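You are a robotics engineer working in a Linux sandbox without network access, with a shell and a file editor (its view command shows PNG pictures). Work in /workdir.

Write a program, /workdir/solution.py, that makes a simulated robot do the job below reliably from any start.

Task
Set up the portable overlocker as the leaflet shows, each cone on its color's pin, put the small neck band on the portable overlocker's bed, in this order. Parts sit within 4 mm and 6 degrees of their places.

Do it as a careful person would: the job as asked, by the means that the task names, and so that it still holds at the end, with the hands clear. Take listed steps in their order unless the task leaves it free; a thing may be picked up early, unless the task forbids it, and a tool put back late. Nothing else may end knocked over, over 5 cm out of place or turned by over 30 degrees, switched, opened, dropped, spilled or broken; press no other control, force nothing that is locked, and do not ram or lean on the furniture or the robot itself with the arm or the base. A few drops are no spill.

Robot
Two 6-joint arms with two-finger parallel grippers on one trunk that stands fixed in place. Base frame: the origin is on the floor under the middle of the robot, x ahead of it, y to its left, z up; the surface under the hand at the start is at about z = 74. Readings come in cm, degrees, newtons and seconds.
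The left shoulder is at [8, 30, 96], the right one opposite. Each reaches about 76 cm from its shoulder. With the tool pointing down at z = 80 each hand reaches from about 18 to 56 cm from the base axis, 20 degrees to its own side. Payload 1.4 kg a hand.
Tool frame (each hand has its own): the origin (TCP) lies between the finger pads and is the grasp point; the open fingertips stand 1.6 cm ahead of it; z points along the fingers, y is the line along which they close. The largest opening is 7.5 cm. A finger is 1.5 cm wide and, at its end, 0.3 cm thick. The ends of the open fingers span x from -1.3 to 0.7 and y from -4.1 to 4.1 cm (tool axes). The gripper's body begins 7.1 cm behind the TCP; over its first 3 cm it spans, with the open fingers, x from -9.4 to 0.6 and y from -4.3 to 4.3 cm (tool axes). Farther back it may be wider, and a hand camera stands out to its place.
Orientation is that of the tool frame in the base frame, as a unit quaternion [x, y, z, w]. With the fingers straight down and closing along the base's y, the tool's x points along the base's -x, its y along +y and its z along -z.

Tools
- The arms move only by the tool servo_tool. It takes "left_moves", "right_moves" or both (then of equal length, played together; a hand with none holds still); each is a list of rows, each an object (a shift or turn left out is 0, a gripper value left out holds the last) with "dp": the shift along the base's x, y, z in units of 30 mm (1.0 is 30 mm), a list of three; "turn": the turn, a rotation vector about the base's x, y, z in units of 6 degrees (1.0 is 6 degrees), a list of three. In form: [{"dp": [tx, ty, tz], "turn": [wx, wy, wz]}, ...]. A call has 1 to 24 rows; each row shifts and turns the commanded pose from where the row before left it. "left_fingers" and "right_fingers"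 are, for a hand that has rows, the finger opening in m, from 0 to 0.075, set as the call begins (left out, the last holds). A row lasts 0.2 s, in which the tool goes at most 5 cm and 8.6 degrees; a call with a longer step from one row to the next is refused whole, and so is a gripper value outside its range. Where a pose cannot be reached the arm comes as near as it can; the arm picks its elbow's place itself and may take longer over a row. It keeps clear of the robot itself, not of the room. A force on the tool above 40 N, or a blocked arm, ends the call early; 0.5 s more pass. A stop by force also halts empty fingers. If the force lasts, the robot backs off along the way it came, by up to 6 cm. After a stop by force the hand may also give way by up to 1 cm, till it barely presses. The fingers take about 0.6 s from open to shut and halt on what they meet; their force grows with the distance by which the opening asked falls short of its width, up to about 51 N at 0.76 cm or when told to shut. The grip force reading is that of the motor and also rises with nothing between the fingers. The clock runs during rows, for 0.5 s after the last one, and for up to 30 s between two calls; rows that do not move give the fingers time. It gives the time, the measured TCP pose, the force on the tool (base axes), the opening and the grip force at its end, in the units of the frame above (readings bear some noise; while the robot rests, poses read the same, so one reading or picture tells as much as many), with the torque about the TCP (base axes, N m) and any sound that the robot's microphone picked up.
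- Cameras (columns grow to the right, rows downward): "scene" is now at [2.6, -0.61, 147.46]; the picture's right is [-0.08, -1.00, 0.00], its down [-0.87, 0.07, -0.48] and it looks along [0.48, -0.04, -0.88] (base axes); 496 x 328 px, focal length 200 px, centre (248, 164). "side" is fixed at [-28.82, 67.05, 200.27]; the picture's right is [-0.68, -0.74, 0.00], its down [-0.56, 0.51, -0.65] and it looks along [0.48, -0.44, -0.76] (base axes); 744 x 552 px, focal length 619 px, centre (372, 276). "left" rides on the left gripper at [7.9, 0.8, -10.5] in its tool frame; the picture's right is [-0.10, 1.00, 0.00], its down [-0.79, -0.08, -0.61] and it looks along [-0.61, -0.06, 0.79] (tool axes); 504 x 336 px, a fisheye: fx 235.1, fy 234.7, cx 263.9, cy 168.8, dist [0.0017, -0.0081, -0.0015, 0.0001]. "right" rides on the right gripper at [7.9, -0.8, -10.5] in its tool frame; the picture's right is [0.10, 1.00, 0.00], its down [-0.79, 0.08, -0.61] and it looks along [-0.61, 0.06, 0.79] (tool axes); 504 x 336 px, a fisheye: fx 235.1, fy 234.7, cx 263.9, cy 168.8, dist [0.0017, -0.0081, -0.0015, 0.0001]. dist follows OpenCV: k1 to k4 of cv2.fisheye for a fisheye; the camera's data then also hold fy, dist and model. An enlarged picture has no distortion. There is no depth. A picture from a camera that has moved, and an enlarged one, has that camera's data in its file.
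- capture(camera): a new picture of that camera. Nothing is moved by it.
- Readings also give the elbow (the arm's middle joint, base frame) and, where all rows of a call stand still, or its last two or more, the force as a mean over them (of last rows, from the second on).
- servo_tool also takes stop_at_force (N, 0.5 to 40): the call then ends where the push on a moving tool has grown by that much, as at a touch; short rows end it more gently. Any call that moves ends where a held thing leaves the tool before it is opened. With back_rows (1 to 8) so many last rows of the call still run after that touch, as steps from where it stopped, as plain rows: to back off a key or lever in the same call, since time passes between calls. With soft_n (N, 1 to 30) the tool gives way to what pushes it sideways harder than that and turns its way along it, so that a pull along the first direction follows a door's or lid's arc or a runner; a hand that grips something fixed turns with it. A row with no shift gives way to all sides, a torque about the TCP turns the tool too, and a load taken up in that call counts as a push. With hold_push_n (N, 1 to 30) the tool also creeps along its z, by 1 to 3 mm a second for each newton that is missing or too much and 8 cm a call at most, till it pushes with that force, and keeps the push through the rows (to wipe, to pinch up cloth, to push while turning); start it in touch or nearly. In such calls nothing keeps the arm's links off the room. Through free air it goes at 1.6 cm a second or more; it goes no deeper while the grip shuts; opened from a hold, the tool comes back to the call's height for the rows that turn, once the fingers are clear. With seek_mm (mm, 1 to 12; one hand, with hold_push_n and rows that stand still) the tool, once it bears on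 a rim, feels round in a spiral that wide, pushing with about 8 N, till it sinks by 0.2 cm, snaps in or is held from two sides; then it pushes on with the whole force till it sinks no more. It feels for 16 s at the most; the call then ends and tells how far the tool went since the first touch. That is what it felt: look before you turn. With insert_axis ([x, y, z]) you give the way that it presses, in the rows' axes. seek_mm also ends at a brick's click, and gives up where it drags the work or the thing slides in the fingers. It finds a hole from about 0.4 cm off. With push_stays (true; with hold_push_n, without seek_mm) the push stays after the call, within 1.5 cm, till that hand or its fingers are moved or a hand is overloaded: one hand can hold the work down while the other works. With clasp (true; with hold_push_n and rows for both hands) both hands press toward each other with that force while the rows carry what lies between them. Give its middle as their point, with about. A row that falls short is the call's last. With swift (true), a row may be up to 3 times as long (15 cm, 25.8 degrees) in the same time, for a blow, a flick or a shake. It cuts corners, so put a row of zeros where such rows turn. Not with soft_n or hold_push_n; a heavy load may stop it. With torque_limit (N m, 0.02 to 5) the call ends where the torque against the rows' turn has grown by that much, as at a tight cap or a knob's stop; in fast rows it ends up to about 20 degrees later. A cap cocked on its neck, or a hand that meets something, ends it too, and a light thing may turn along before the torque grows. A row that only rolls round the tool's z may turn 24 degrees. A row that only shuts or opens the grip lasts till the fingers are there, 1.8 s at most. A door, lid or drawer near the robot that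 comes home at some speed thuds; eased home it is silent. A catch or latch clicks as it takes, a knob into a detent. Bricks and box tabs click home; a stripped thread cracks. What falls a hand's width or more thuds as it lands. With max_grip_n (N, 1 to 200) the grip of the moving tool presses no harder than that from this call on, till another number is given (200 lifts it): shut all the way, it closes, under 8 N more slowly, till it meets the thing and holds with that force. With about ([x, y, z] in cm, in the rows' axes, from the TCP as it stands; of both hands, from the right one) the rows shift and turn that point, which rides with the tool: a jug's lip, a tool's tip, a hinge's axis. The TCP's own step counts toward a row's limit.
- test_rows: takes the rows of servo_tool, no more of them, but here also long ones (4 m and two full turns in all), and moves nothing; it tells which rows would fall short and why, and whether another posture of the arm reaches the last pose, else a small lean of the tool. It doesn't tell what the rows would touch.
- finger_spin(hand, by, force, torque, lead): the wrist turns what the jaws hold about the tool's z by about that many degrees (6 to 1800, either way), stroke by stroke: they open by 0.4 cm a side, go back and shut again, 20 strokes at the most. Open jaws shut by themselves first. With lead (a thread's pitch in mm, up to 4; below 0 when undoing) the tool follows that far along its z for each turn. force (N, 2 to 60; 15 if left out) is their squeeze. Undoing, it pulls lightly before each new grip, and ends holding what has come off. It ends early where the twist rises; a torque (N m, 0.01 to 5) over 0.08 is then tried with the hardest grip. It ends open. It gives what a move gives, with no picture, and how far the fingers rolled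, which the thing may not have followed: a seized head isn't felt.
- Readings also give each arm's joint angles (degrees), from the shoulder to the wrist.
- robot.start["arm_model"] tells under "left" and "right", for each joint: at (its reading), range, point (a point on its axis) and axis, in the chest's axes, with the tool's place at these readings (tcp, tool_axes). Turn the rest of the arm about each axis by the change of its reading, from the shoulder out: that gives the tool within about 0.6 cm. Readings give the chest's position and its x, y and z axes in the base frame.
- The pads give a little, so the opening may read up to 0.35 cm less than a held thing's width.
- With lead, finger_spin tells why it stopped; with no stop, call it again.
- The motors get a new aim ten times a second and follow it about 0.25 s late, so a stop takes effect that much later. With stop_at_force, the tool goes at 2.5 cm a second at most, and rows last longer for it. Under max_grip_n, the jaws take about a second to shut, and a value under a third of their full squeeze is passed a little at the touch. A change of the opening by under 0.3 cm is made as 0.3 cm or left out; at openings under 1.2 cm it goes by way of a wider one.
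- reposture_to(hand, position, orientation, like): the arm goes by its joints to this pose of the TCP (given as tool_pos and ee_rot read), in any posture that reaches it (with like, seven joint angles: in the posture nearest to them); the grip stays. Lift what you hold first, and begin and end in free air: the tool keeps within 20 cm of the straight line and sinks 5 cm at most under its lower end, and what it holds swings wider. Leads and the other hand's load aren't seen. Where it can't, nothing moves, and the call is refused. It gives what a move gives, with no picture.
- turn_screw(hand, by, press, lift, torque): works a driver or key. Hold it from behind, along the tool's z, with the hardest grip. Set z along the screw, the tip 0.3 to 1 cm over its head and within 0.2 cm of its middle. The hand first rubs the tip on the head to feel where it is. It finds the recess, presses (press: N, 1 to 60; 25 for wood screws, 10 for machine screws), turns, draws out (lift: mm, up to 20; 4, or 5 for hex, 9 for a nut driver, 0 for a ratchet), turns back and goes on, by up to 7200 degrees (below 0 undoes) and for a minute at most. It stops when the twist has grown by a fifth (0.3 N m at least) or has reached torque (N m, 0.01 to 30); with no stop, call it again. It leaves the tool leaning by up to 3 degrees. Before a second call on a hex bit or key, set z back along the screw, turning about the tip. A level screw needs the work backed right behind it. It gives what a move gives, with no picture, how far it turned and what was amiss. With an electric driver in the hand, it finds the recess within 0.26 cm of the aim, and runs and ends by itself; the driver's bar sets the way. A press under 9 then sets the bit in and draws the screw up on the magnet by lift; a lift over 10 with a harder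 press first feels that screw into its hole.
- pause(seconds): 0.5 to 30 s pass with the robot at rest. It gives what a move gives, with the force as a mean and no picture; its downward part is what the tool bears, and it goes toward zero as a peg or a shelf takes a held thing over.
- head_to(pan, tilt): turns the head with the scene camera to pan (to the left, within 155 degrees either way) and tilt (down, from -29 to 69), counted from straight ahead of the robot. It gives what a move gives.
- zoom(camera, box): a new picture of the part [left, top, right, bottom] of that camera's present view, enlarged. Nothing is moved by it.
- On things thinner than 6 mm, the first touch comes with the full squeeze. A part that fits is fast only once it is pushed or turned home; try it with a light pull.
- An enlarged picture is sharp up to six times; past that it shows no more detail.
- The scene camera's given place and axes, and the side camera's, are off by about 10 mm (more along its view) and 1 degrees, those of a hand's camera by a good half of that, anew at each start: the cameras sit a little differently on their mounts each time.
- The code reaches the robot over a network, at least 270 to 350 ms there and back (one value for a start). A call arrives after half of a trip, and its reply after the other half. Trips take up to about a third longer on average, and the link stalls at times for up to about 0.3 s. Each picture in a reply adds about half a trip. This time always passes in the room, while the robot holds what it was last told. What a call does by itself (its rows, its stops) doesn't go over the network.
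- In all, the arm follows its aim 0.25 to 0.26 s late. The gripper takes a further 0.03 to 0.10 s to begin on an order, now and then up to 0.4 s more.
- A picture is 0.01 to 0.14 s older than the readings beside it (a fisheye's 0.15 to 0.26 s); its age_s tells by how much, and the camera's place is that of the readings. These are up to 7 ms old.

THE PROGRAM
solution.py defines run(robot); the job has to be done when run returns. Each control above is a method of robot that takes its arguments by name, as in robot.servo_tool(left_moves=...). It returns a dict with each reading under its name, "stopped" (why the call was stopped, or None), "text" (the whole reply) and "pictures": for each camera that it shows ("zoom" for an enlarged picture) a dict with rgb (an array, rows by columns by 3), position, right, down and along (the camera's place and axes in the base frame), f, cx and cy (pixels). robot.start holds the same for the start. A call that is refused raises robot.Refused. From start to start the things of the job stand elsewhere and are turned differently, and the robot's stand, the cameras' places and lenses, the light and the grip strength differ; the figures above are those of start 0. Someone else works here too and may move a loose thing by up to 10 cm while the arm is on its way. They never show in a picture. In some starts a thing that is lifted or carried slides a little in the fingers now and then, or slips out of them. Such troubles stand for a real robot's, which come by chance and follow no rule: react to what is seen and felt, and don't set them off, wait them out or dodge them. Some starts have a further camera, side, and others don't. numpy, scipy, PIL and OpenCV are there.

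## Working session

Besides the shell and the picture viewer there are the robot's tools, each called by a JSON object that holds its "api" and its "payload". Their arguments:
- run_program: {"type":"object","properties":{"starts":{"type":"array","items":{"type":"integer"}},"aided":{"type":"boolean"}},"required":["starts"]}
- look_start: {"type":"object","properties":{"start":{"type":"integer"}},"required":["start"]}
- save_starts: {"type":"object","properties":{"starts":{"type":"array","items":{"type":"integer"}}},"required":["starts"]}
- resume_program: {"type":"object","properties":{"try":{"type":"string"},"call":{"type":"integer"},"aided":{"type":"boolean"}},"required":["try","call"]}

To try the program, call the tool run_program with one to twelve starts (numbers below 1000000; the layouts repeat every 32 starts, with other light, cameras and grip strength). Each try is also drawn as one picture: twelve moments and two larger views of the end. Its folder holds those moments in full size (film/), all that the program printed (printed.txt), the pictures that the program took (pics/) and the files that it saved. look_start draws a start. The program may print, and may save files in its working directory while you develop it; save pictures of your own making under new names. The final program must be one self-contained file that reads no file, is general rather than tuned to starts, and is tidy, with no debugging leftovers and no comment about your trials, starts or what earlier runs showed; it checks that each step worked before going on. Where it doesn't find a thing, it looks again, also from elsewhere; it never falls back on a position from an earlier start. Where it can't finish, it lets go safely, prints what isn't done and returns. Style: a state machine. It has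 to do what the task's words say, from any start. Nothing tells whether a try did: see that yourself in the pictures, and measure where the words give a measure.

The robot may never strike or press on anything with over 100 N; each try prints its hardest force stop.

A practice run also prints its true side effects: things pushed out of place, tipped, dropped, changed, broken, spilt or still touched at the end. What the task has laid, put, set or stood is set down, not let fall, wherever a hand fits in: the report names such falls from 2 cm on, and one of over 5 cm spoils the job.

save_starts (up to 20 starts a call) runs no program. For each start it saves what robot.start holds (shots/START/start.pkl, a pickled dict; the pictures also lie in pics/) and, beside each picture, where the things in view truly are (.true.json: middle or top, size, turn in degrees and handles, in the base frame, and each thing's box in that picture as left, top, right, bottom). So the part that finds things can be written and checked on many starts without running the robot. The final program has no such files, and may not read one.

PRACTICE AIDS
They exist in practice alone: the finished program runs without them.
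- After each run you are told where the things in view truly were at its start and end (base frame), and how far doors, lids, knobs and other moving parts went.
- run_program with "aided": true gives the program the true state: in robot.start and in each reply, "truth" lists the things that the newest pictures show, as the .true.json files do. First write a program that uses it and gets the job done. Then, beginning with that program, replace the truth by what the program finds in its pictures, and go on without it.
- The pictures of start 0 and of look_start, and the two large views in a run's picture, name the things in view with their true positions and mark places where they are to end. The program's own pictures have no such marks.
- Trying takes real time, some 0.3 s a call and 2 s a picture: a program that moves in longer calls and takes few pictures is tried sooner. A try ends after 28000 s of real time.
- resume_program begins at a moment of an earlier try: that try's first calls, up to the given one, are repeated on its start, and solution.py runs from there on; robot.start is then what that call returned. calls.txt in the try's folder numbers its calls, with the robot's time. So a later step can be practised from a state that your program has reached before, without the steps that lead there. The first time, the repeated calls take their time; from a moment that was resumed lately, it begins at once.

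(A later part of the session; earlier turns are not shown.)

```bash
cd /workdir && cat src/c_vision.py src/d_models.py
```

```text
# --------------------------------------------------------------------------- pictures

CONE_COLOURS = ('blue', 'green', 'red', 'yellow')
COLOUR_NAMES = CONE_COLOURS + ('teal', 'white', 'grey', 'dark', 'metal', 'board', 'lit')
WHITE = (200.0, 200.0, 200.0)
HUES = {  # hue, its half range and the least saturation
    'blue': (218, 18, 0.36), 'green': (137, 20, 0.28), 'red': (356, 12, 0.36), 'yellow': (52, 11, 0.52),
    'teal': (178, 19, 0.22), 'board': (25, 7, 0.36)}


def ramp(value, zero, one):
    return np.clip((value - zero) / (one - zero), 0, 1)


class Picture:
    """A camera picture with its place in the room and its white-balanced colour classes."""

    def __init__(self, data, white):
        self.rgb = np.asarray(data['rgb'])
        self.f = np.array([data['f'], data.get('fy', data['f'])], float)
        self.c = np.array([data['cx'], data['cy']], float) - 0.5
        self.dist = data.get('dist')
        u, _, v = np.linalg.svd(np.array([data['right'], data['down'], data['along']], float).T)
        self.given = self.pose = Pose(data['position'], u @ v)
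        self.image = cv2.GaussianBlur(self.rgb.astype(np.float32), (0, 0), 0.6)
        self.free = np.ones(self.rgb.shape[:2], np.uint8)
        self.free[:2], self.free[-2:], self.free[:, :2], self.free[:, -2:] = 0, 0, 0, 0
        if self.dist is not None:
            rows, columns = np.indices(self.free.shape)
            self.free[np.hypot(columns - self.c[0], rows - self.c[1]) > 1.06 * self.f[0]] = 0
        self.blockers = []
        self.balance(white)

    def balance(self, white):
        """White is the colour that a well-lit white surface has in this camera."""
        self.white = np.asarray(white, np.float32)
        hsv = cv2.cvtColor((self.image + 2) / self.white, cv2.COLOR_RGB2HSV)
        self.hue, self.saturation, self.value = cv2.split(hsv)
        self.classes = {}

    def colour(self, name, blur=0.0):
        """How much each pixel looks like the colour, from 0 to 1."""
        if (name, blur) not in self.classes:
            if blur:
                share = cv2.GaussianBlur(self.colour(name), (0, 0), blur)
            elif name in HUES:
                hue, spread, least = HUES[name]
                share = (ramp(np.abs(wrap(self.hue - hue)), spread + 4, spread - 4)
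                         * ramp(self.saturation, least - 0.07, least + 0.07) * ramp(self.value, 0.1, 0.2))
            elif name == 'white':
                share = ramp(self.saturation, 0.3, 0.16) * ramp(self.value, 0.4, 0.65)
            elif name == 'grey':
                cold = ramp(np.abs(wrap(self.hue - 215)), 70, 40)
                share = (ramp(self.saturation - 0.14 * cold, 0.26, 0.14) * ramp(self.value, 0.08, 0.22)
                         * ramp(self.value - 0.2 * cold * ramp(self.saturation, 0.02, 0.08), 0.9, 0.75))
            elif name == 'dark':
                share = ramp(self.value, 0.5, 0.28) * ramp(self.saturation * self.value, 0.2, 0.1)
            elif name == 'lit':
                share = ramp(self.value / cv2.GaussianBlur(self.value, (0, 0), 3), 0.98, 1.07)
            else:
                share = np.full_like(self.hue, 0.5)
            self.classes[name, blur] = share.astype(np.float32)
        return self.classes[name, blur]

    def bend(self, angle):
        k, square = self.dist, angle * angle
        return 1 + square * (k[0] + square * (k[1] + square * (k[2] + square * k[3])))

    def project(self, points):
        local = self.pose.local(points)
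        if self.dist is None:
            return local[..., :2] / np.maximum(local[..., 2:], 0.05) * self.f + self.c
        radius = np.maximum(np.hypot(local[..., 0], local[..., 1]), 1e-9)
        angle = np.minimum(np.arctan2(radius, local[..., 2]), 1.6)
        return local[..., :2] * (angle * self.bend(angle) / radius)[..., None] * self.f + self.c

    def rays(self, pixels):
        flat = (np.asarray(pixels, float) - self.c) / self.f
        if self.dist is None:
            return unit(np.concatenate([flat, np.ones_like(flat[..., :1])], -1)) @ self.pose.R.T
        angle = radius = np.maximum(np.linalg.norm(flat, axis=-1, keepdims=True), 1e-9)
        for _ in range(4):
            angle = radius / self.bend(angle)
        return np.concatenate([flat / radius * np.sin(angle), np.cos(angle)], -1) @ self.pose.R.T

    def on_level(self, pixels, z):
        """Where the pixels' rays meet the level plane at height z."""
        rays = self.rays(pixels)
        return self.pose.p + rays * ((z - self.pose.p[2]) / np.minimum(rays[..., 2:], -1e-3))

    @staticmethod
    def sample(image, pixels):
        pixels = np.clip(pixels, -9, 9999).astype(np.float32)
        flat = pixels.reshape(-1, 1, 2) if pixels.ndim != 3 else pixels
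        return cv2.remap(image, flat, None, cv2.INTER_LINEAR).reshape(pixels.shape[:-1] + image.shape[2:])

    def shows(self, pixels):
        return self.sample(self.free, pixels) > 0 if len(pixels) else np.zeros(0, bool)

    def silhouette(self, body, margin=0):
        """A mask of the pixels that the body covers."""
        mask = np.zeros_like(self.free)
        for piece in (piece for shape in body.solids for piece in shape.pieces):
            points = body.pose(piece)
            points = points[self.pose.local(points)[:, 2] > 0.5]
            if len(points) > 2:
                hull = cv2.convexHull((8 * np.clip(self.project(points), -4000, 4000)).round().astype(np.int32))
                cv2.fillConvexPoly(mask, hull, 1, shift=3)
        return cv2.dilate(mask, cv2.getStructuringElement(cv2.MORPH_ELLIPSE, (2 * margin + 1,) * 2))


# --------------------------------------------------------------------------- fitting models to pictures

class Edges:
    """The outline samples of a body that a picture should show."""

    def __init__(self, picture, body, others, pivot):
        eye = picture.pose.p
        rows, colours = body.outline(eye)
        keep = np.flatnonzero(rows[:, 9])
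        keep = keep[picture.shows(picture.project(rows[keep, :3]))]
        for blocker in [body, *others, *picture.blockers]:
            if len(keep):
                keep = keep[~blocker.hides(rows[keep, :3] + 0.04 * rows[keep, 6:9], eye)]
        self.picture, self.index, self.colours = picture, keep, colours[keep]
        self.points, self.weights, self.crease = rows[keep, :3], np.abs(rows[keep, 9]), rows[keep, 9] < 0
        self.pixels = picture.project(self.points)
        slopes = np.stack([picture.project(self.points + 0.01 * a) - self.pixels for a in np.eye(3)], -1) / 0.01
        along = unit(np.einsum('nij,nj->ni', slopes, rows[keep, 3:6]))
        across = along[:, ::-1] * [1, -1]
        self.normals = across * np.where(np.einsum('ni,nij,nj->n', across, slopes, rows[keep, 6:9]) < 0, -1, 1)[:, None]
        turns = np.radians(np.cross((self.points - pivot)[:, None], slopes))
        self.motion = np.concatenate([slopes, turns], -1)
        self.motion_across = np.einsum('ni,nij->nj', self.normals, self.motion)

    def __len__(self):
        return len(self.index)

    def shares(self, pixels, blur=0.0, chosen=None):
        """How much each sample's pixels look like the colour that should lie within it."""
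        colours = self.colours if chosen is None else self.colours[chosen]
        result = np.zeros(pixels.shape[:2], np.float32)
        for k in np.unique(colours):
            result[colours == k] = Picture.sample(self.picture.colour(COLOUR_NAMES[k], blur), pixels[colours == k])
        return result

    def contrast(self, twists, width):
        """For each twist of the body: how well its colour lies within the outline and not outside."""
        chosen = np.flatnonzero(~self.crease)
        chosen = chosen[::len(chosen) // 350 + 1]
        if not len(chosen):
            return np.zeros(len(twists))
        pixels = self.pixels[chosen, None] + (self.motion[chosen] @ twists.T).transpose(0, 2, 1)
        step, blur = width * self.normals[chosen, None], round(0.6 * width)
        difference = self.shares(pixels - step, blur, chosen) - self.shares(pixels + step, blur, chosen)
        return self.weights[chosen] @ (difference * self.picture.shows(pixels)) * len(self) / len(chosen)

    def measure(self, reach):
        """Each sample's offset to the best edge within reach pixels, and how clear that edge is."""
        offsets = np.arange(-reach - 2.5, reach + 2.6, 0.5)
        pixels = self.pixels[:, None] + offsets[None, :, None] * self.normals[:, None]
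        along = (self.normals[:, ::-1] * [1, -1])[:, None]
        profile = sum(Picture.sample(self.picture.image, pixels + k * along) for k in (-0.8, 0, 0.8)) / 3
        slope = np.linalg.norm(profile[:, 6:-4] - profile[:, 4:-6], axis=2) / self.picture.white.mean()
        before, after = np.roll(slope, 1, axis=1), np.roll(slope, -1, axis=1)
        share = self.shares(pixels)
        fitting = (0.12 + 0.88 * share[:, 1:-9]) * (1 - 0.7 * share[:, 9:-1] * share[:, 1:-9])
        fitting[self.crease] = 0.6
        clear = ((slope > before) & (slope >= after)) * ramp(slope, 0.015, 0.13) * fitting
        clear[:, [0, -1]] = 0
        offsets = offsets[5:-5]
        rows, best = np.arange(len(self)), (clear * np.exp(-0.7 * (offsets / reach) ** 2)).argmax(1)
        a, b, c = before[rows, best], slope[rows, best], after[rows, best]
        return offsets[best] + np.clip(0.25 * (a - c) / np.minimum(a - 2 * b + c, -1e-9), -0.3, 0.3), clear[rows, best]


class Fit:
    """A body's fitted pose, the information that the pictures gave on it, and how much outline agreed."""

    def __init__(self, pose, information, agreed, expected):
        self.pose, self.information, self.agreed = pose, information, agreed
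        self.quality = agreed / max(expected, 1.0)


def spread(shift, turn):
    """Covariance of a twist from its standard deviations (one number or three each)."""
    return np.diag(np.r_[np.broadcast_to(shift, 3), np.broadcast_to(turn, 3)] ** 2)


def search_pose(body, pictures, covariance, others, pivot):
    """Annealed random search for the twist under which the body's colours fill its outline."""
    generator, root = np.random.default_rng(0), np.linalg.cholesky(covariance)
    best, pose = np.zeros(6), body.pose
    for scale in (1.4, 0.8, 0.45, 0.25, 0.14, 0.08):
        here = pivot + (root @ best)[:3]
        views = [v for v in (Edges(p, body.at(pose), others, here) for p in pictures) if len(v)]
        if not views:
            break
        steps = np.vstack([np.zeros(6), scale * generator.standard_normal((700, 6))])
        blurs = [scale * np.median(np.linalg.norm(v.motion_across @ root, axis=1)) for v in views]
        scores = sum(v.contrast(steps @ root.T, np.clip(0.45 * b, 1.5, 7)) for v, b in zip(views, blurs))
        scores = scores - 0.004 * sum(v.weights.sum() for v in views) * ((best + steps) ** 2).sum(1)
        best = best + steps[np.argsort(-scores)[:4]].mean(0)
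        pose = body.pose.moved(root @ best, pivot)
        if max(blurs) < 1.5:
            break
    return pose


def fit_pose(body, pictures, covariance, others=(), pivot=None, search=True):
    """Fits the body's outline to the pictures; its present pose and the covariance are the prior."""
    pivot = body.pose.p if pivot is None else pivot
    anchor, prior = body.pose.local(pivot), np.linalg.inv(covariance)
    pose = search_pose(body, pictures, covariance, others, pivot) if search else body.pose
    information, agreed, expected = np.zeros((6, 6)), 0.0, 0.0
    for reach in (6, 4, 3, 2):
        here = pose(anchor)
        views = [v for v in (Edges(p, body.at(pose), others, here) for p in pictures) if len(v)]
        if not views:
            return Fit(body.pose, np.zeros((6, 6)), 0.0, 0.0)
        offsets, clear = (np.concatenate(x) for x in zip(*(v.measure(reach) for v in views)))
        motion, weights = np.vstack([v.motion_across for v in views]), np.concatenate([v.weights for v in views])
        away = np.r_[here - pivot, spin_of(pose.R @ body.pose.R.T)]
        step = np.zeros(6)
        for tolerance in np.linspace(0.6, 0.3, 4) * reach:
            trust = weights * clear / (1 + ((offsets - motion @ step) / tolerance) ** 2) ** 2
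            information = (motion.T * trust) @ motion / EDGE_NOISE ** 2
            step = np.linalg.solve(information + prior, (motion.T * trust) @ offsets / EDGE_NOISE ** 2 - prior @ away)
        pose = pose.moved(step, here)
        near = np.abs(offsets - motion @ step) < 1.3
        agreed, expected = float(weights @ (near * ramp(clear, 0.1, 0.3))), float(weights.sum())
    return Fit(pose, information, agreed, expected)


EDGE_NOISE = 1.0  # pixels; more than one sample's scatter, since neighbours err together


# --------------------------------------------------------------------------- the things of the job

# The overlocker's frame lies on the table under the tree's socket, with x along the row of pins.
PINS = {'blue': 12.2, 'green': 5.2, 'red': -5.2, 'yellow': -12.2}
PLATE_TOP, PIN_TOP, SOCKET_TOP, BASE_TOP, BED_TOP = 3.5, 11.0, 6.7, 2.2, 9.5


def machine_shapes():
    shapes = [
        Box((-16.07, 15.8), (-4.65, 3.88), (0, PLATE_TOP), 0.27, 'white'),
        Box((-16.08, 16.0), (-26.95, -4.78), (0.4, 2.4), 0.45, 'teal', 0.7, foot=0.5),
        Box((-10.23, 0.9), (-26.45, -7.23), (BASE_TOP, BED_TOP), 0.27, 'white', crease=0.3),
        Hull([(x, y, z) for x in (1, 15.8) for y, z in ((-16, 2), (-5, 2), (-5, 8), (-5.8, 10), (-8, 10.9), (-16, 10.9))]),
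        Box((1.1, 15.7), (-26.6, -15.8), (BASE_TOP, BED_TOP), 0.3, 'white', 0.5, foot=0),
        Hull([(x, y, z) for x in (1, 16) for y, z in ((-26.6, 9), (-26, 11.2), (-24, 12.6), (-16, 12.6), (-16, 9))]),
        Box((4.1, 16.7), (-23.0, -15.8), (11, 25.55), 1.7, 'white', 0.3, foot=0),
        Box((-3.72, 4.14), (-22.96, -16.05), (16.7, 25.54), 0.6, 'teal', foot=1),
        Box((-2.6, 0.3), (-23.4, -17.8), (BED_TOP, 10.6), weight=0),
        Box((-1.8, 0.3), (-21.3, -17.8), (BED_TOP, 16.7), weight=0),
        Box((5, 15), (-24.6, -23), (20.5, 23.5), weight=0),
        Box((16, 17.9), (-23, -16), (9, 16), weight=0),
        Box((3.82, 15.38), (-32.25, -26.6), (0.6, 2.2), 0.05, 'teal', foot=0.4, step=0.5),
        Mouth(9.6, -29.55, 2.21, (5.68, 2.6), 0.02, 0.4),
        Box((-1.09, 1.09), (-1.09, 1.09), (PLATE_TOP, SOCKET_TOP), 0, 'grey', crease=0.5, step=0.4, foot=1),
        rectangle((-0.55, 0.55), (-0.55, 0.55), SOCKET_TOP, 'dark', step=0.35)]
    for colour, x in PINS.items():
        shapes += [disc(x, 0, PLATE_TOP, 3.28, colour),
                   Lathe(x, 0, [(0.29, PLATE_TOP), (0.29, PIN_TOP - 0.2), (0.15, PIN_TOP)], colour, foot=0, step=0.8)]
    return shapes + [Lathe(-13.15, y, [(0.3, BASE_TOP), (0.3, 3.6)], 'metal', 0.5, foot=0) for y in (-23, -11)]


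def cone_shapes(colour):
    return [Lathe(0, 0, [(2.6, 0.85), (2.84, 1.45), (2.03, 9.85), (1.75, 10.25)], colour, foot=0.5),
            Lathe(0, 0, [(1.17, 10.25), (1.17, 11.3)], 'white', foot=0, step=0.4),
            Lathe(0, 0, [(2.35, 0), (2.35, 0.85)], 'white', 0.3),
            disc(0, 0, 11.3, 0.81, 'dark', count=14)]


def holder_shapes():
    return [Lathe(0, 0, [(2.38, 0), (2.38, 0.4)], 'grey', foot=0.5),
            Lathe(0, 0, [(1.85, 0.4), (1.25, 3.4)], 'grey', crease=0.5, foot=0),
            disc(0, 0, 3.4, 0.36, 'dark', count=10)]


def extension_shapes():
    return [Box((-9.6, 9.6), (-2.75, 2.75), (0, 7.3), 0.35, 'white', crease=0.3)]


def catcher_shapes():
    shell = Lathe(0, 0, [(0.56, 0), (0.56, 4)], 'grey', foot=0.5, core=(4.94, 1.69))
    shell.solid = False
    return [shell, Mouth(0, 0, 4.01, (4.94, 1.69), 0.31, 0.7), Box((-5.3, 5.3), (-2.1, 2.1), (0, 0.25), weight=0),
            *(Box((-5.2, 5.2), (2.0 * s, 2.25 * s), (0, 4), weight=0) for s in (1, -1)),
            *(Box((5.25 * s, 5.5 * s), (-1.95, 1.95), (0, 4), weight=0) for s in (1, -1))]


def tree_shapes():
    return [Lathe(0, 0, [(0.01, 0), (0.1, 0.3)], 'metal', step=0.15, core=(0.38, 0.38)),
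            Box((-0.49, 0.49), (-0.49, 0.49), (0.3, 3.4), 0.05, 'metal', foot=0, step=0.25),
            Lathe(0, 0, [(0.45, 3.4), (0.45, 13.9)], 'metal', 0.5, foot=0),
            Lathe(0, 0, [(0.74, 13.9), (0.74, 16.1)], 'grey', step=0.3),
            Lathe(0, 0, [(0.3, 16.1), (0.3, 27.4)], 'metal', 0.3, foot=0),
            Box((-13.2, 13.2), (-0.7, 0.7), (27.4, 28.4), 0.25, 'grey', foot=1),
            Box((-12.7, 12.7), (-0.1, 0.1), (26.4, 27.4), weight=0)]
```

```bash
cd /workdir && cat src/e_arm.py src/f_parts.py src/g_plan.py
```

```text
# --------------------------------------------------------------------------- the arms' build

# Joints: azimuth, shoulder, elbow, wrist pitch, wrist yaw, roll.
JOINT_LOW = np.array([-125, -85, 14, -88, -84, -118.0])
JOINT_HIGH = np.array([125, 112, 170, 88, 84, 118.0])
UPPER_ARM, FOREARM, FOREARM_OFFSET, WRIST_LINK = 26.4, 24.5, 6.0, 7.43
WRIST_TO_TCP = np.array([4.4, 0, 16.6])
POINTING_DOWN = np.diag([-1.0, 1, -1])
MAX_OPENING, FINGER_TIP = 7.5, 1.6


def about(axis, angles):
    """Rotation matrices about a coordinate axis (0, 1 or 2), one for each angle."""
    angles = np.radians(np.asarray(angles, float))
    a, b = (axis + 1) % 3, (axis + 2) % 3
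    result = np.zeros(angles.shape + (3, 3))
    result[..., axis, axis] = 1
    result[..., a, a] = result[..., b, b] = np.cos(angles)
    result[..., b, a], result[..., a, b] = np.sin(angles), -np.sin(angles)
    return result


def aimed(yaw, tilt):
    """The tool's axes when its fingers lean from straight down by tilt, toward the heading yaw."""
    return about(2, yaw) @ about(1, -tilt) @ POINTING_DOWN


def arm_base(side):
    return np.array([6.0, 30.0 * side, 96.0])


class Posture:
    """Where the links of an arm are, for each row of joint angles."""

    def __init__(self, side, joints):
        self.side, self.joints = side, np.atleast_2d(joints)
        azimuth, shoulder, elbow, pitch, yaw, roll = self.joints.T
        plane = about(2, azimuth)
        self.outward, self.hinge = plane[:, :, 0], plane[:, :, 1]
        self.shoulder = arm_base(side) + 2 * self.outward
        self.elbow = self.shoulder + UPPER_ARM * self.leaning(shoulder)
        self.forearm = self.elbow + FOREARM_OFFSET * self.leaning(shoulder + elbow - 90)
        self.pitch = self.forearm + FOREARM * self.leaning(shoulder + elbow)
        self.wrist = self.pitch + WRIST_LINK * self.leaning(shoulder + elbow + pitch)
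        pitched = plane @ about(1, shoulder + elbow + pitch - 180) @ POINTING_DOWN
        self.yaw_axis = pitched[:, :, 0]
        self.R = pitched @ about(0, yaw) @ about(2, roll)
        self.p = self.wrist + self.R @ WRIST_TO_TCP

    def leaning(self, angles):
        return np.sin(np.radians(angles))[:, None] * self.outward + np.cos(np.radians(angles))[:, None] * Z

    def turning(self, axes, centres):
        """The tool's twist per degree about these axes."""
        axes = np.broadcast_to(axes, self.p.shape)
        return np.c_[np.radians(np.cross(axes, self.p - centres)), axes]

    def error_modes(self):
        """Twists by which the true tool may differ from its reading, each at its usual size."""
        base, zero = arm_base(self.side), np.zeros_like(self.p)
        azimuth = np.radians(self.joints[:, :1])
        swivel, nod = self.turning(Z, base), self.turning(self.hinge, self.pitch)
        overhang = ((self.p - self.pitch) * self.outward).sum(1, keepdims=True) / 15
        modes = [0.3 * swivel, 0.15 * swivel * np.sin(azimuth), 0.15 * swivel * np.cos(azimuth),
                 0.35 * self.turning(self.hinge, self.shoulder), 0.4 * self.turning(self.hinge, self.elbow),
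                 2.1 * nod, 0.35 * nod * overhang,
                 1.4 * self.turning(self.yaw_axis, self.wrist), 2.3 * self.turning(self.R[:, :, 2], self.wrist),
                 0.15 * np.c_[zero, self.hinge * self.joints[:, 1:2] / 45]]
        for k, axis in enumerate(np.eye(3)):
            modes += [0.25 * np.c_[self.R[:, :, k], zero], 0.35 * np.c_[zero, self.R[:, :, k]],
                      0.9 * np.c_[zero + axis, zero], 0.5 * self.turning(axis, base), 0.35 * np.c_[zero, zero + axis]]
        modes += [size * np.tile(row, (len(zero), 1)) for size, row in zip(LOCAL_ERROR, np.eye(6))]
        return np.stack(modes, -1)

    def link_balls(self):
        """Centres of the balls that stand for the links; LINK_RADII has their sizes."""
        motor = -4.5 * self.yaw_axis
        return np.stack([a + share * (b - a) for a, b, shares in (
            (self.shoulder, self.elbow, (0.3, 0.53, 0.76, 1)), (self.forearm, self.pitch, (0, 0.2, 0.4, 0.6, 0.8, 1)),
            (self.pitch, self.wrist, (0.5, 1)), (self.pitch + motor, self.wrist + motor, (0.5, 1))) for share in shares], 1)


LINK_RADII = np.array([4.5, 4.5, 5.5, 6, 6, 4.5, 4, 4, 4, 5, 5, 4.2, 3.8, 3.8])
LOCAL_ERROR = np.array([0.1, 0.1, 0.1, 0.16, 0.16, 0.16])  # the last six modes, which hold only near one posture


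def joints_for(side, p, R):
    """Joint angles for each tool pose, and by how many degrees they keep within their ranges."""
    p, R = np.reshape(p, (-1, 3)), np.reshape(R, (-1, 3, 3))
    wrist = p - R @ WRIST_TO_TCP - arm_base(side)
    azimuth, radius = np.degrees(np.arctan2(wrist[:, 1], wrist[:, 0])), np.hypot(wrist[:, 0], wrist[:, 1])
    local = about(2, -azimuth) @ R
    lean = (np.degrees(np.arctan2(local[:, 0, 2], local[:, 2, 2])) + 60) % 360 - 60
    rest = POINTING_DOWN @ about(1, 180 - lean) @ local
    yaw = np.degrees(np.arctan2(-rest[:, 1, 2], rest[:, 2, 2]))
    roll = np.degrees(np.arctan2(-rest[:, 0, 1], rest[:, 0, 0]))
    out, up = radius - 2 - WRIST_LINK * np.sin(np.radians(lean)), wrist[:, 2] - WRIST_LINK * np.cos(np.radians(lean))
    lower = np.hypot(FOREARM, FOREARM_OFFSET)
    cosine = (out ** 2 + up ** 2 - UPPER_ARM ** 2 - lower ** 2) / (2 * UPPER_ARM * lower)
    bend = np.arccos(np.clip(cosine, -1, 1))
    shoulder = np.degrees(np.arctan2(out, up) - np.arctan2(lower * np.sin(bend), UPPER_ARM + lower * np.cos(bend)))
    elbow = np.degrees(bend + np.arctan2(FOREARM_OFFSET, FOREARM))
    joints = np.c_[azimuth, shoulder, elbow, lean - shoulder - elbow, yaw, roll]
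    room = np.minimum(joints - JOINT_LOW, JOINT_HIGH - joints)
    room[:, 2] = np.minimum(room[:, 2], 400 * (1 - cosine) - 6)
    return joints, np.minimum(room.min(1), 2 * (radius - 10))


def finger_section(z):
    """A finger's thickness and the x of its slanted edge, at this z of the tool frame."""
    levels = [-7, -5.8, -4.5, -1.3, FINGER_TIP]
    return np.interp(z, levels, [2.8, 2.7, 2.15, 0.81, 0.29]), np.interp(z, levels, [-8.8, -8.4, -6.3, -3.1, -0.45])


@lru_cache(maxsize=None)
def hand_balls(side, opening):
    """Rows of x, y, z and radius of the balls that stand for the gripper and its camera."""
    balls = []
    for z in (1.43, 0.9, 0.2, -0.6, -1.5, -2.5, -3.6, -4.8, -6.2):
        thickness, edge = finger_section(z)
        radius = thickness / 2
        count = int(np.ceil((0.6 - edge - thickness) / max(0.55, 0.9 * thickness))) + 1
        balls += [(x, sign * (opening / 2 + radius), z, radius)
                  for x in np.linspace(edge + radius, 0.6 - radius, count) for sign in (1, -1)]
    balls += [(finger_section(z)[1] + 0.3, sign * (opening / 2 + 0.3), z, 0.3)
              for z in np.arange(-7, -0.5, 0.7) for sign in (1, -1)]
    balls += [(x, y, -8.5, 1.7) for x in (-8, -5.6, -3.2, -0.8) for y in (-3, -1, 1, 3)]
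    balls += [(x, y, -7.7, 0.8) for x in (-8.8, 0) for y in (-3.7, -1.9, 0, 1.9, 3.7)]
    balls += [(-4.4, 0, -11.6, 3.6), (-4.4, 0, -14.2, 3.6), (-8.2, 0, -11.3, 2.4), (8.5, 0.8 * side, -11.3, 2.3)]
    balls += [(x, 0.09 * x * side, -9.5 - 0.2 * x, 1.0) for x in (0.5, 2, 3.5, 5)]
    return np.array(balls)


@lru_cache(maxsize=None)
def hand_shapes(opening):
    """The gripper, as it hides things from a camera."""
    hulls = [[(x, y, z) for x in (-9.4, 0.6) for y in (-4.5, 4.5) for z in (-6.3, -10)],
             [(x, y, z) for x in (-9.5, -1.2) for y in (-3.2, 3.2) for z in (-9, -17)]]
    for sign in (1, -1):
        for levels in ((FINGER_TIP, -1.3), (-1.3, -4.5), (-4.5, -5.8), (-5.8, -8.5)):
            hulls.append([(x, sign * (opening / 2 + y), z) for z in levels for thickness, edge in [finger_section(z)]
                          for x in (edge, 0.6) for y in (0, thickness)])
    return [Hull(corners, 0.15) for corners in hulls]


def finger_edges(opening):
    """The fingers' outline as their own camera sees it."""
    shapes = []
    for sign in (1, -1):
        def line(corners, outward, weight=1.0):
            return Wire([(x, sign * (opening / 2 + y), z) for x, y, z in corners], outward, 'dark', weight)
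        shapes += [line([(0.6, 0.3, 1.45), (0.6, 0.81, -1.3), (0.6, 2.15, -4.5)], sign * Y),
                   line([(-0.76, 0, 1.2), (-1.88, 0.02, 0), (-3.3, 0.12, -1.5), (-4.63, 0.2, -3)], -sign * Y),
                   line([(0.6, 0.1, FINGER_TIP), (0.6, 0.2, FINGER_TIP)], Z, 4.0)]
    return shapes


# --------------------------------------------------------------------------- how each thing is taken

class Grasp:
    """A tool pose in a part's frame; the fingers meet it at width and come with gap to spare on each side."""

    def __init__(self, spot, R, width, cost, gap=1.0, finger_point=(-0.1, 0, 1.1)):
        self.pose = Pose(spot - R @ finger_point, R)
        self.width, self.cost = width, cost
        self.opening = min(width + 2 * gap, MAX_OPENING)


class Kind:
    """What all parts of one sort have in common."""

    def __init__(self, shapes, turns, grasps, lift, squeeze):
        self.body, self.grasps, self.lift, self.squeeze = Body(shapes), grasps, lift, squeeze
        self.round = turns > 2
        self.symmetries = about(2, np.arange(turns) * 360 / turns)
        low, high = self.body.bounds()
        self.middle = (low + high) / 2
        self.skin = skin_points(self.body)


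def skin_points(body):
    """Points spread over the body's edges and sides."""
    eyes = 500 * np.array([X, Y, X + Y, X - Y, Z + 0.01 * X])
    points = np.vstack([s.outline(eye)[:, :3] for s in body.shapes if s.weight for eye in eyes])
    chosen, room = [], np.full(len(points), np.inf)
    while room.max() > 1.1:
        chosen.append(points[room.argmax()])
        room = np.minimum(room, np.linalg.norm(points - chosen[-1], axis=1))
    return np.array(chosen)


def lean_cost(tilt, best):
    return ((tilt - best) / 60) ** 2


def holder_kind():
    grasps = [Grasp(1.45 * Z, aimed(0, tilt), 3.4, lean_cost(tilt, 15), gap)
              for tilt in range(-60, 91, 10) for gap in [0.9]]
    return Kind(holder_shapes(), 36, grasps, 3.0, 15)


def cone_kind(colour):
    grasps = [Grasp(height * Z, aimed(0, tilt), width, lean_cost(tilt, 25) + cost, 0.9)
              for height, width, cost in ((7.6, 4.5, 0), (5.2, 4.95, 0.5)) for tilt in range(-80, 91, 10)]
    return Kind(cone_shapes(colour), 36, grasps, 3.0, 20)


def extension_kind():
    grasps = [Grasp((x, 0, 6.2), aimed(0, tilt), 5.5, lean_cost(tilt, 10) + abs(x) / 2, 0.9,
                    (0.6 if tilt >= 0 else -0.45, 0, FINGER_TIP))
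              for x in (0, -2) for tilt in range(-40, 51, 10)]
    return Kind(extension_shapes(), 2, grasps, 3.0, 45)


def catcher_kind():
    grasps = [Grasp((x, y, 2.8), aimed(0, tilt), 0.25, lean_cost(tilt, 15) + abs(x) / 6, 0.7)
              for x in (0, -1.5, -3) for y in (-2.12, 2.12) for tilt in range(-40, 61, 10)]
    grasps += [Grasp((x, y, 2.9), aimed(90, tilt), 0.25, lean_cost(tilt, 15) + 0.8 + abs(y) / 2, 0.7)
               for x in (-5.37, 5.37) for y in (0, -0.5) for tilt in range(-40, 51, 5)]
    return Kind(catcher_shapes(), 2, grasps, 3.0, 30)


def tree_kind():
    grasps = [Grasp((x, 0, 27.9), aimed(0, tilt), 1.4, lean_cost(tilt, 30) + 2.5 + abs(x) / 3, 1.1, (-0.3, 0, 0.8))
              for x in (0, -2.6) for tilt in range(-40, 81, 10)]
    grasps += [Grasp(height * Z, aimed(yaw, tilt), width, lean_cost(tilt, 70) + cost, 1.0, (-0.4, 0, depth))
               for height, width, depth, cost in ((15.0, 1.45, 0.3, 0), (14.2, 1.45, 0.3, 0.2), (12.0, 0.9, 0.7, 0.5))
               for yaw in range(0, 180, 10) for tilt in (55, 62, 69, 76, 83, 90)]
    return Kind(tree_shapes(), 2, grasps, 4.5, 45)


# --------------------------------------------------------------------------- planning

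FAR = 3.0  # clearance beyond this counts for nothing


class Reach:
    """One arm's geometry: its true tool pose is its reading plus error modes whose sizes are learnt on the way."""

    def __init__(self, side):
        self.side = side
        count = Posture(side, np.zeros(6)).error_modes().shape[-1]
        self.errors, self.doubt = np.zeros(count), np.eye(count)

    def true_poses(self, posture):
        twists = posture.error_modes() @ self.errors
        return posture.p + twists[:, :3], spins(twists[:, 3:]) @ posture.R

    def joints_to(self, p, R):
        """The joint readings at which the tool truly has these poses, and their room to their limits."""
        joints, room = joints_for(self.side, p, R)
        for _ in range(2):
            twists = Posture(self.side, joints).error_modes() @ self.errors
            joints, room = joints_for(self.side, p - twists[:, :3], spins(-twists[:, 3:]) @ R)
        return joints, room

    def balls(self, joints, opening, load=None):
        """Centres and radii of the links, the hand and the points of its load, for each row of joints."""
        posture = Posture(self.side, joints)
        p, R = self.true_poses(posture)
        hand = hand_balls(self.side, round(opening, 1))
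        if load is not None:
            hand = np.vstack([hand, np.c_[load, np.zeros(len(load))]])
        centres = p[:, None] + hand[:, :3] @ R.transpose(0, 2, 1)
        return np.concatenate([posture.link_balls(), centres], 1), np.r_[LINK_RADII, hand[:, 3]]

    def clearance(self, joints, opening, obstacles, load=None, part=None):
        """The least gap to the obstacles and the arm's own foot; a part may lie closer, between the fingers."""
        centres, radii = self.balls(joints, opening, load)
        posture = Posture(self.side, joints)
        points, sizes = centres.reshape(-1, 3), np.tile(radii, len(centres))
        distances = sizes + FAR
        for body in obstacles:
            body.limit(points, distances)
        if part is not None:
            own = sizes + FAR
            part.limit(points, own)
            distances = np.minimum(distances, own + np.where(sizes < 0.7, 0.5, 0))
        gaps = (distances - sizes).reshape(len(centres), -1).min(1)
        foot = np.tile(arm_base(self.side), (len(centres), 1, 1))
        own = np.concatenate([foot, foot - 7 * Z, centres[:, :3]], 1)
        hand = np.arange(len(radii)) >= len(LINK_RADII) - 4
        apart = np.linalg.norm(centres[:, hand, None] - own[:, None], axis=-1) - radii[hand, None] - 6.0
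        radius = ((posture.wrist - arm_base(self.side)) * posture.outward).sum(1)
        return np.min([gaps, apart.min((1, 2)), radius - 9], axis=0)


class Site:
    """A tool pose at a part, with the way by which the open hand comes or leaves."""

    def __init__(self, tool, way, cost):
        self.tool, self.way, self.cost = tool, way, cost


APPROACH = 7.0


def best_site(reach, kind, grasp, pose, rise, obstacles):
    """The best way to have the grasp on a part at this pose, such that it can rise by so much in the hand."""
    frames = pose.R @ kind.symmetries
    p, R = pose.p + frames @ grasp.pose.p, frames @ grasp.pose.R
    joints, room = reach.joints_to(p, R)
    raised, raised_room = reach.joints_to(p + rise * Z, R)
    room = np.minimum(room, raised_room)
    keep = np.flatnonzero(room > 1)
    if not len(keep):
        return None
    part = kind.body.at(pose)
    gap = reach.clearance(joints[keep], grasp.opening, obstacles, part=part)
    keep, gap = keep[gap > 0.1], gap[gap > 0.1]
    if not len(keep):
        return None
    p, R, joints, raised, room = p[keep], R[keep], joints[keep], raised[keep], room[keep]
    for share in (0.3, 0.65, 1.0):
        gap = np.minimum(gap, reach.clearance(joints + share * (raised - joints), grasp.width, obstacles) - 0.2 * share)
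    best = None
    for way in (-R[:, :, 2], unit(Z - R[:, :, 2]), np.tile(Z, (len(p), 1))):
        away, away_room = reach.joints_to(p + APPROACH * way, R)
        least = gap
        for share in (0.15, 0.35, 0.65, 1.0):
            along = reach.joints_to(p + share * APPROACH * way, R)[0]
            least = np.minimum(least, reach.clearance(along, grasp.opening, obstacles, part=part) - 0.3 * share)
        slack = np.minimum(room, away_room)
        cost = (3 * ramp(least, 1.3, 0.1) ** 2 + 0.3 * ramp(least, FAR, 0) + 2 * ramp(slack, 14, 1) ** 2
                + 0.6 * (joints[:, 4] / 80) ** 2 + 0.3 * (joints[:, 5] / 110) ** 2)
        cost[(least < 0.1) | (slack < 1)] = np.inf
        k = cost.argmin()
        if cost[k] < (best.cost if best else np.inf):
            best = Site(Pose(p[k], R[k]), APPROACH * way[k], cost[k])
    return best


class Carry:
    """A plan to take a part with one hand and put it somewhere."""

    def __init__(self, arm, grasp, pick, place):
        self.arm, self.grasp, self.pick, self.place = arm, grasp, pick, place
        self.cost = grasp.cost + pick.cost + place.cost


def plan_carry(arms, kind, start, goal, rise, obstacles):
    """The best plan that takes a part from start to goal in one grasp, or None."""
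    best = None
    for grasp in sorted(kind.grasps, key=lambda g: g.cost):
        for arm in arms:
            if best and grasp.cost >= best.cost:
                return best
            pick = best_site(arm, kind, grasp, start, kind.lift, obstacles)
            if pick and (not best or grasp.cost + pick.cost < best.cost):
                place = best_site(arm, kind, grasp, goal, rise, obstacles)
                if place and (not best or grasp.cost + pick.cost + place.cost < best.cost):
                    best = Carry(arm, grasp, pick, place)
    return best


JOINT_TRAVEL = np.array([0.7, 0.7, 0.6, 0.4, 0.3, 0.2])  # roughly the hand's way in cm per degree
PATH_MARGIN = 2.0


def travel(a, b):
    return np.linalg.norm((a - b) * JOINT_TRAVEL, axis=-1)


class Course:
    """The search for joint waypoints from start to goal that keep clear of the obstacles."""

    def __init__(self, reach, start, goal, opening, obstacles, load):
        self.side, self.ends, self.margin = reach.side, np.array([start, goal]), PATH_MARGIN
        self.clearance = lambda joints: reach.clearance(joints, opening, obstacles, load)
        self.end_gaps = self.clearance(self.ends)

    def free_share(self, a, b):
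        """How much of the way from a to b is clear; near the ends less room has to do."""
        count = int(travel(a, b)) + 1
        joints = a + np.outer(np.arange(1, count + 1) / count, b - a)
        needed = (self.end_gaps + 0.12 * travel(joints[:, None], self.ends)).min(1) - 0.15
        blocked = self.clearance(joints) < np.minimum(needed, self.margin)
        return blocked.argmax() / count if blocked.any() else 1.0

    def passable(self, a, b):
        return self.free_share(a, b) == 1

    def arches(self):
        """Ways that go up, across and down, the shortest first."""
        ends, paths = Posture(self.side, self.ends), []
        for rise, back, level in product((4, 8, 13, 19, 26, 34), (0, 8), (0, 1)):
            heights = rise + level * (ends.p[:, 2].max() - ends.p[:, 2])
            shifts = np.outer(heights, Z) - back * ends.outward
            (low, low_room), (high, room) = (joints_for(self.side, ends.p + k * shifts, ends.R) for k in (0.4, 1))
            if min(*low_room, *room) > 3:
                paths.append(np.array([self.ends[0], low[0], high[0], high[1], low[1], self.ends[1]]))
        return sorted(paths, key=lambda path: travel(path[1:], path[:-1]).sum())

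    def grown(self, generator, tries):
        """A way where two random trees from the ends meet, or None."""
        wide = np.array([35, 45, 45, 50, 35, 30])
        low, high = np.maximum(self.ends.min(0) - wide, JOINT_LOW + 4), np.minimum(self.ends.max(0) + wide, JOINT_HIGH - 4)
        low[2] = max(low[2], 32)
        trees = [[[end]] for end in self.ends]
        for turn in range(tries):
            target, joined = generator.uniform(low, high), []
            for tree in trees[::1 if turn % 2 else -1]:
                branch = tree[travel(np.array([path[-1] for path in tree]), target).argmin()]
                share = self.free_share(branch[-1], target)
                target = branch[-1] + (1 if share == 1 else 0.7 * share) * (target - branch[-1])
                if travel(branch[-1], target) < 1 and share < 1:
                    break
                tree.append(branch + [target])
                joined.append(share == 1)
            if joined[1:] == [True]:
                return trees[0][-1] + trees[1][-1][-2::-1]
        return None

    def shortened(self, path, generator, tries):
        path = list(path)
        for _ in range(tries):
            if len(path) > 2:
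                i, j = np.sort(generator.choice(len(path) - 1, 2, replace=False))
                a, b = (path[k] + np.clip(generator.uniform(-0.5, 1.5), 0, 1) * (path[k + 1] - path[k]) for k in (i, j))
                if self.passable(a, b):
                    path = path[:i + 1] + [a, b] + path[j + 1:]
                    path = path[:1] + [q for p, q in zip(path, path[1:]) if travel(p, q) > 1e-6]
        return path

    def find(self):
        for path in [self.ends, *self.arches()]:
            if all(self.passable(path[k], path[k + 1]) for k in np.argsort(-travel(path[1:], path[:-1]))):
                return list(path)
        generator = np.random.default_rng(0)
        for self.margin in (PATH_MARGIN, PATH_MARGIN / 2):
            path = self.grown(generator, 700)
            if path is not None:
                return self.shortened(path, generator, 40)
        return None
```

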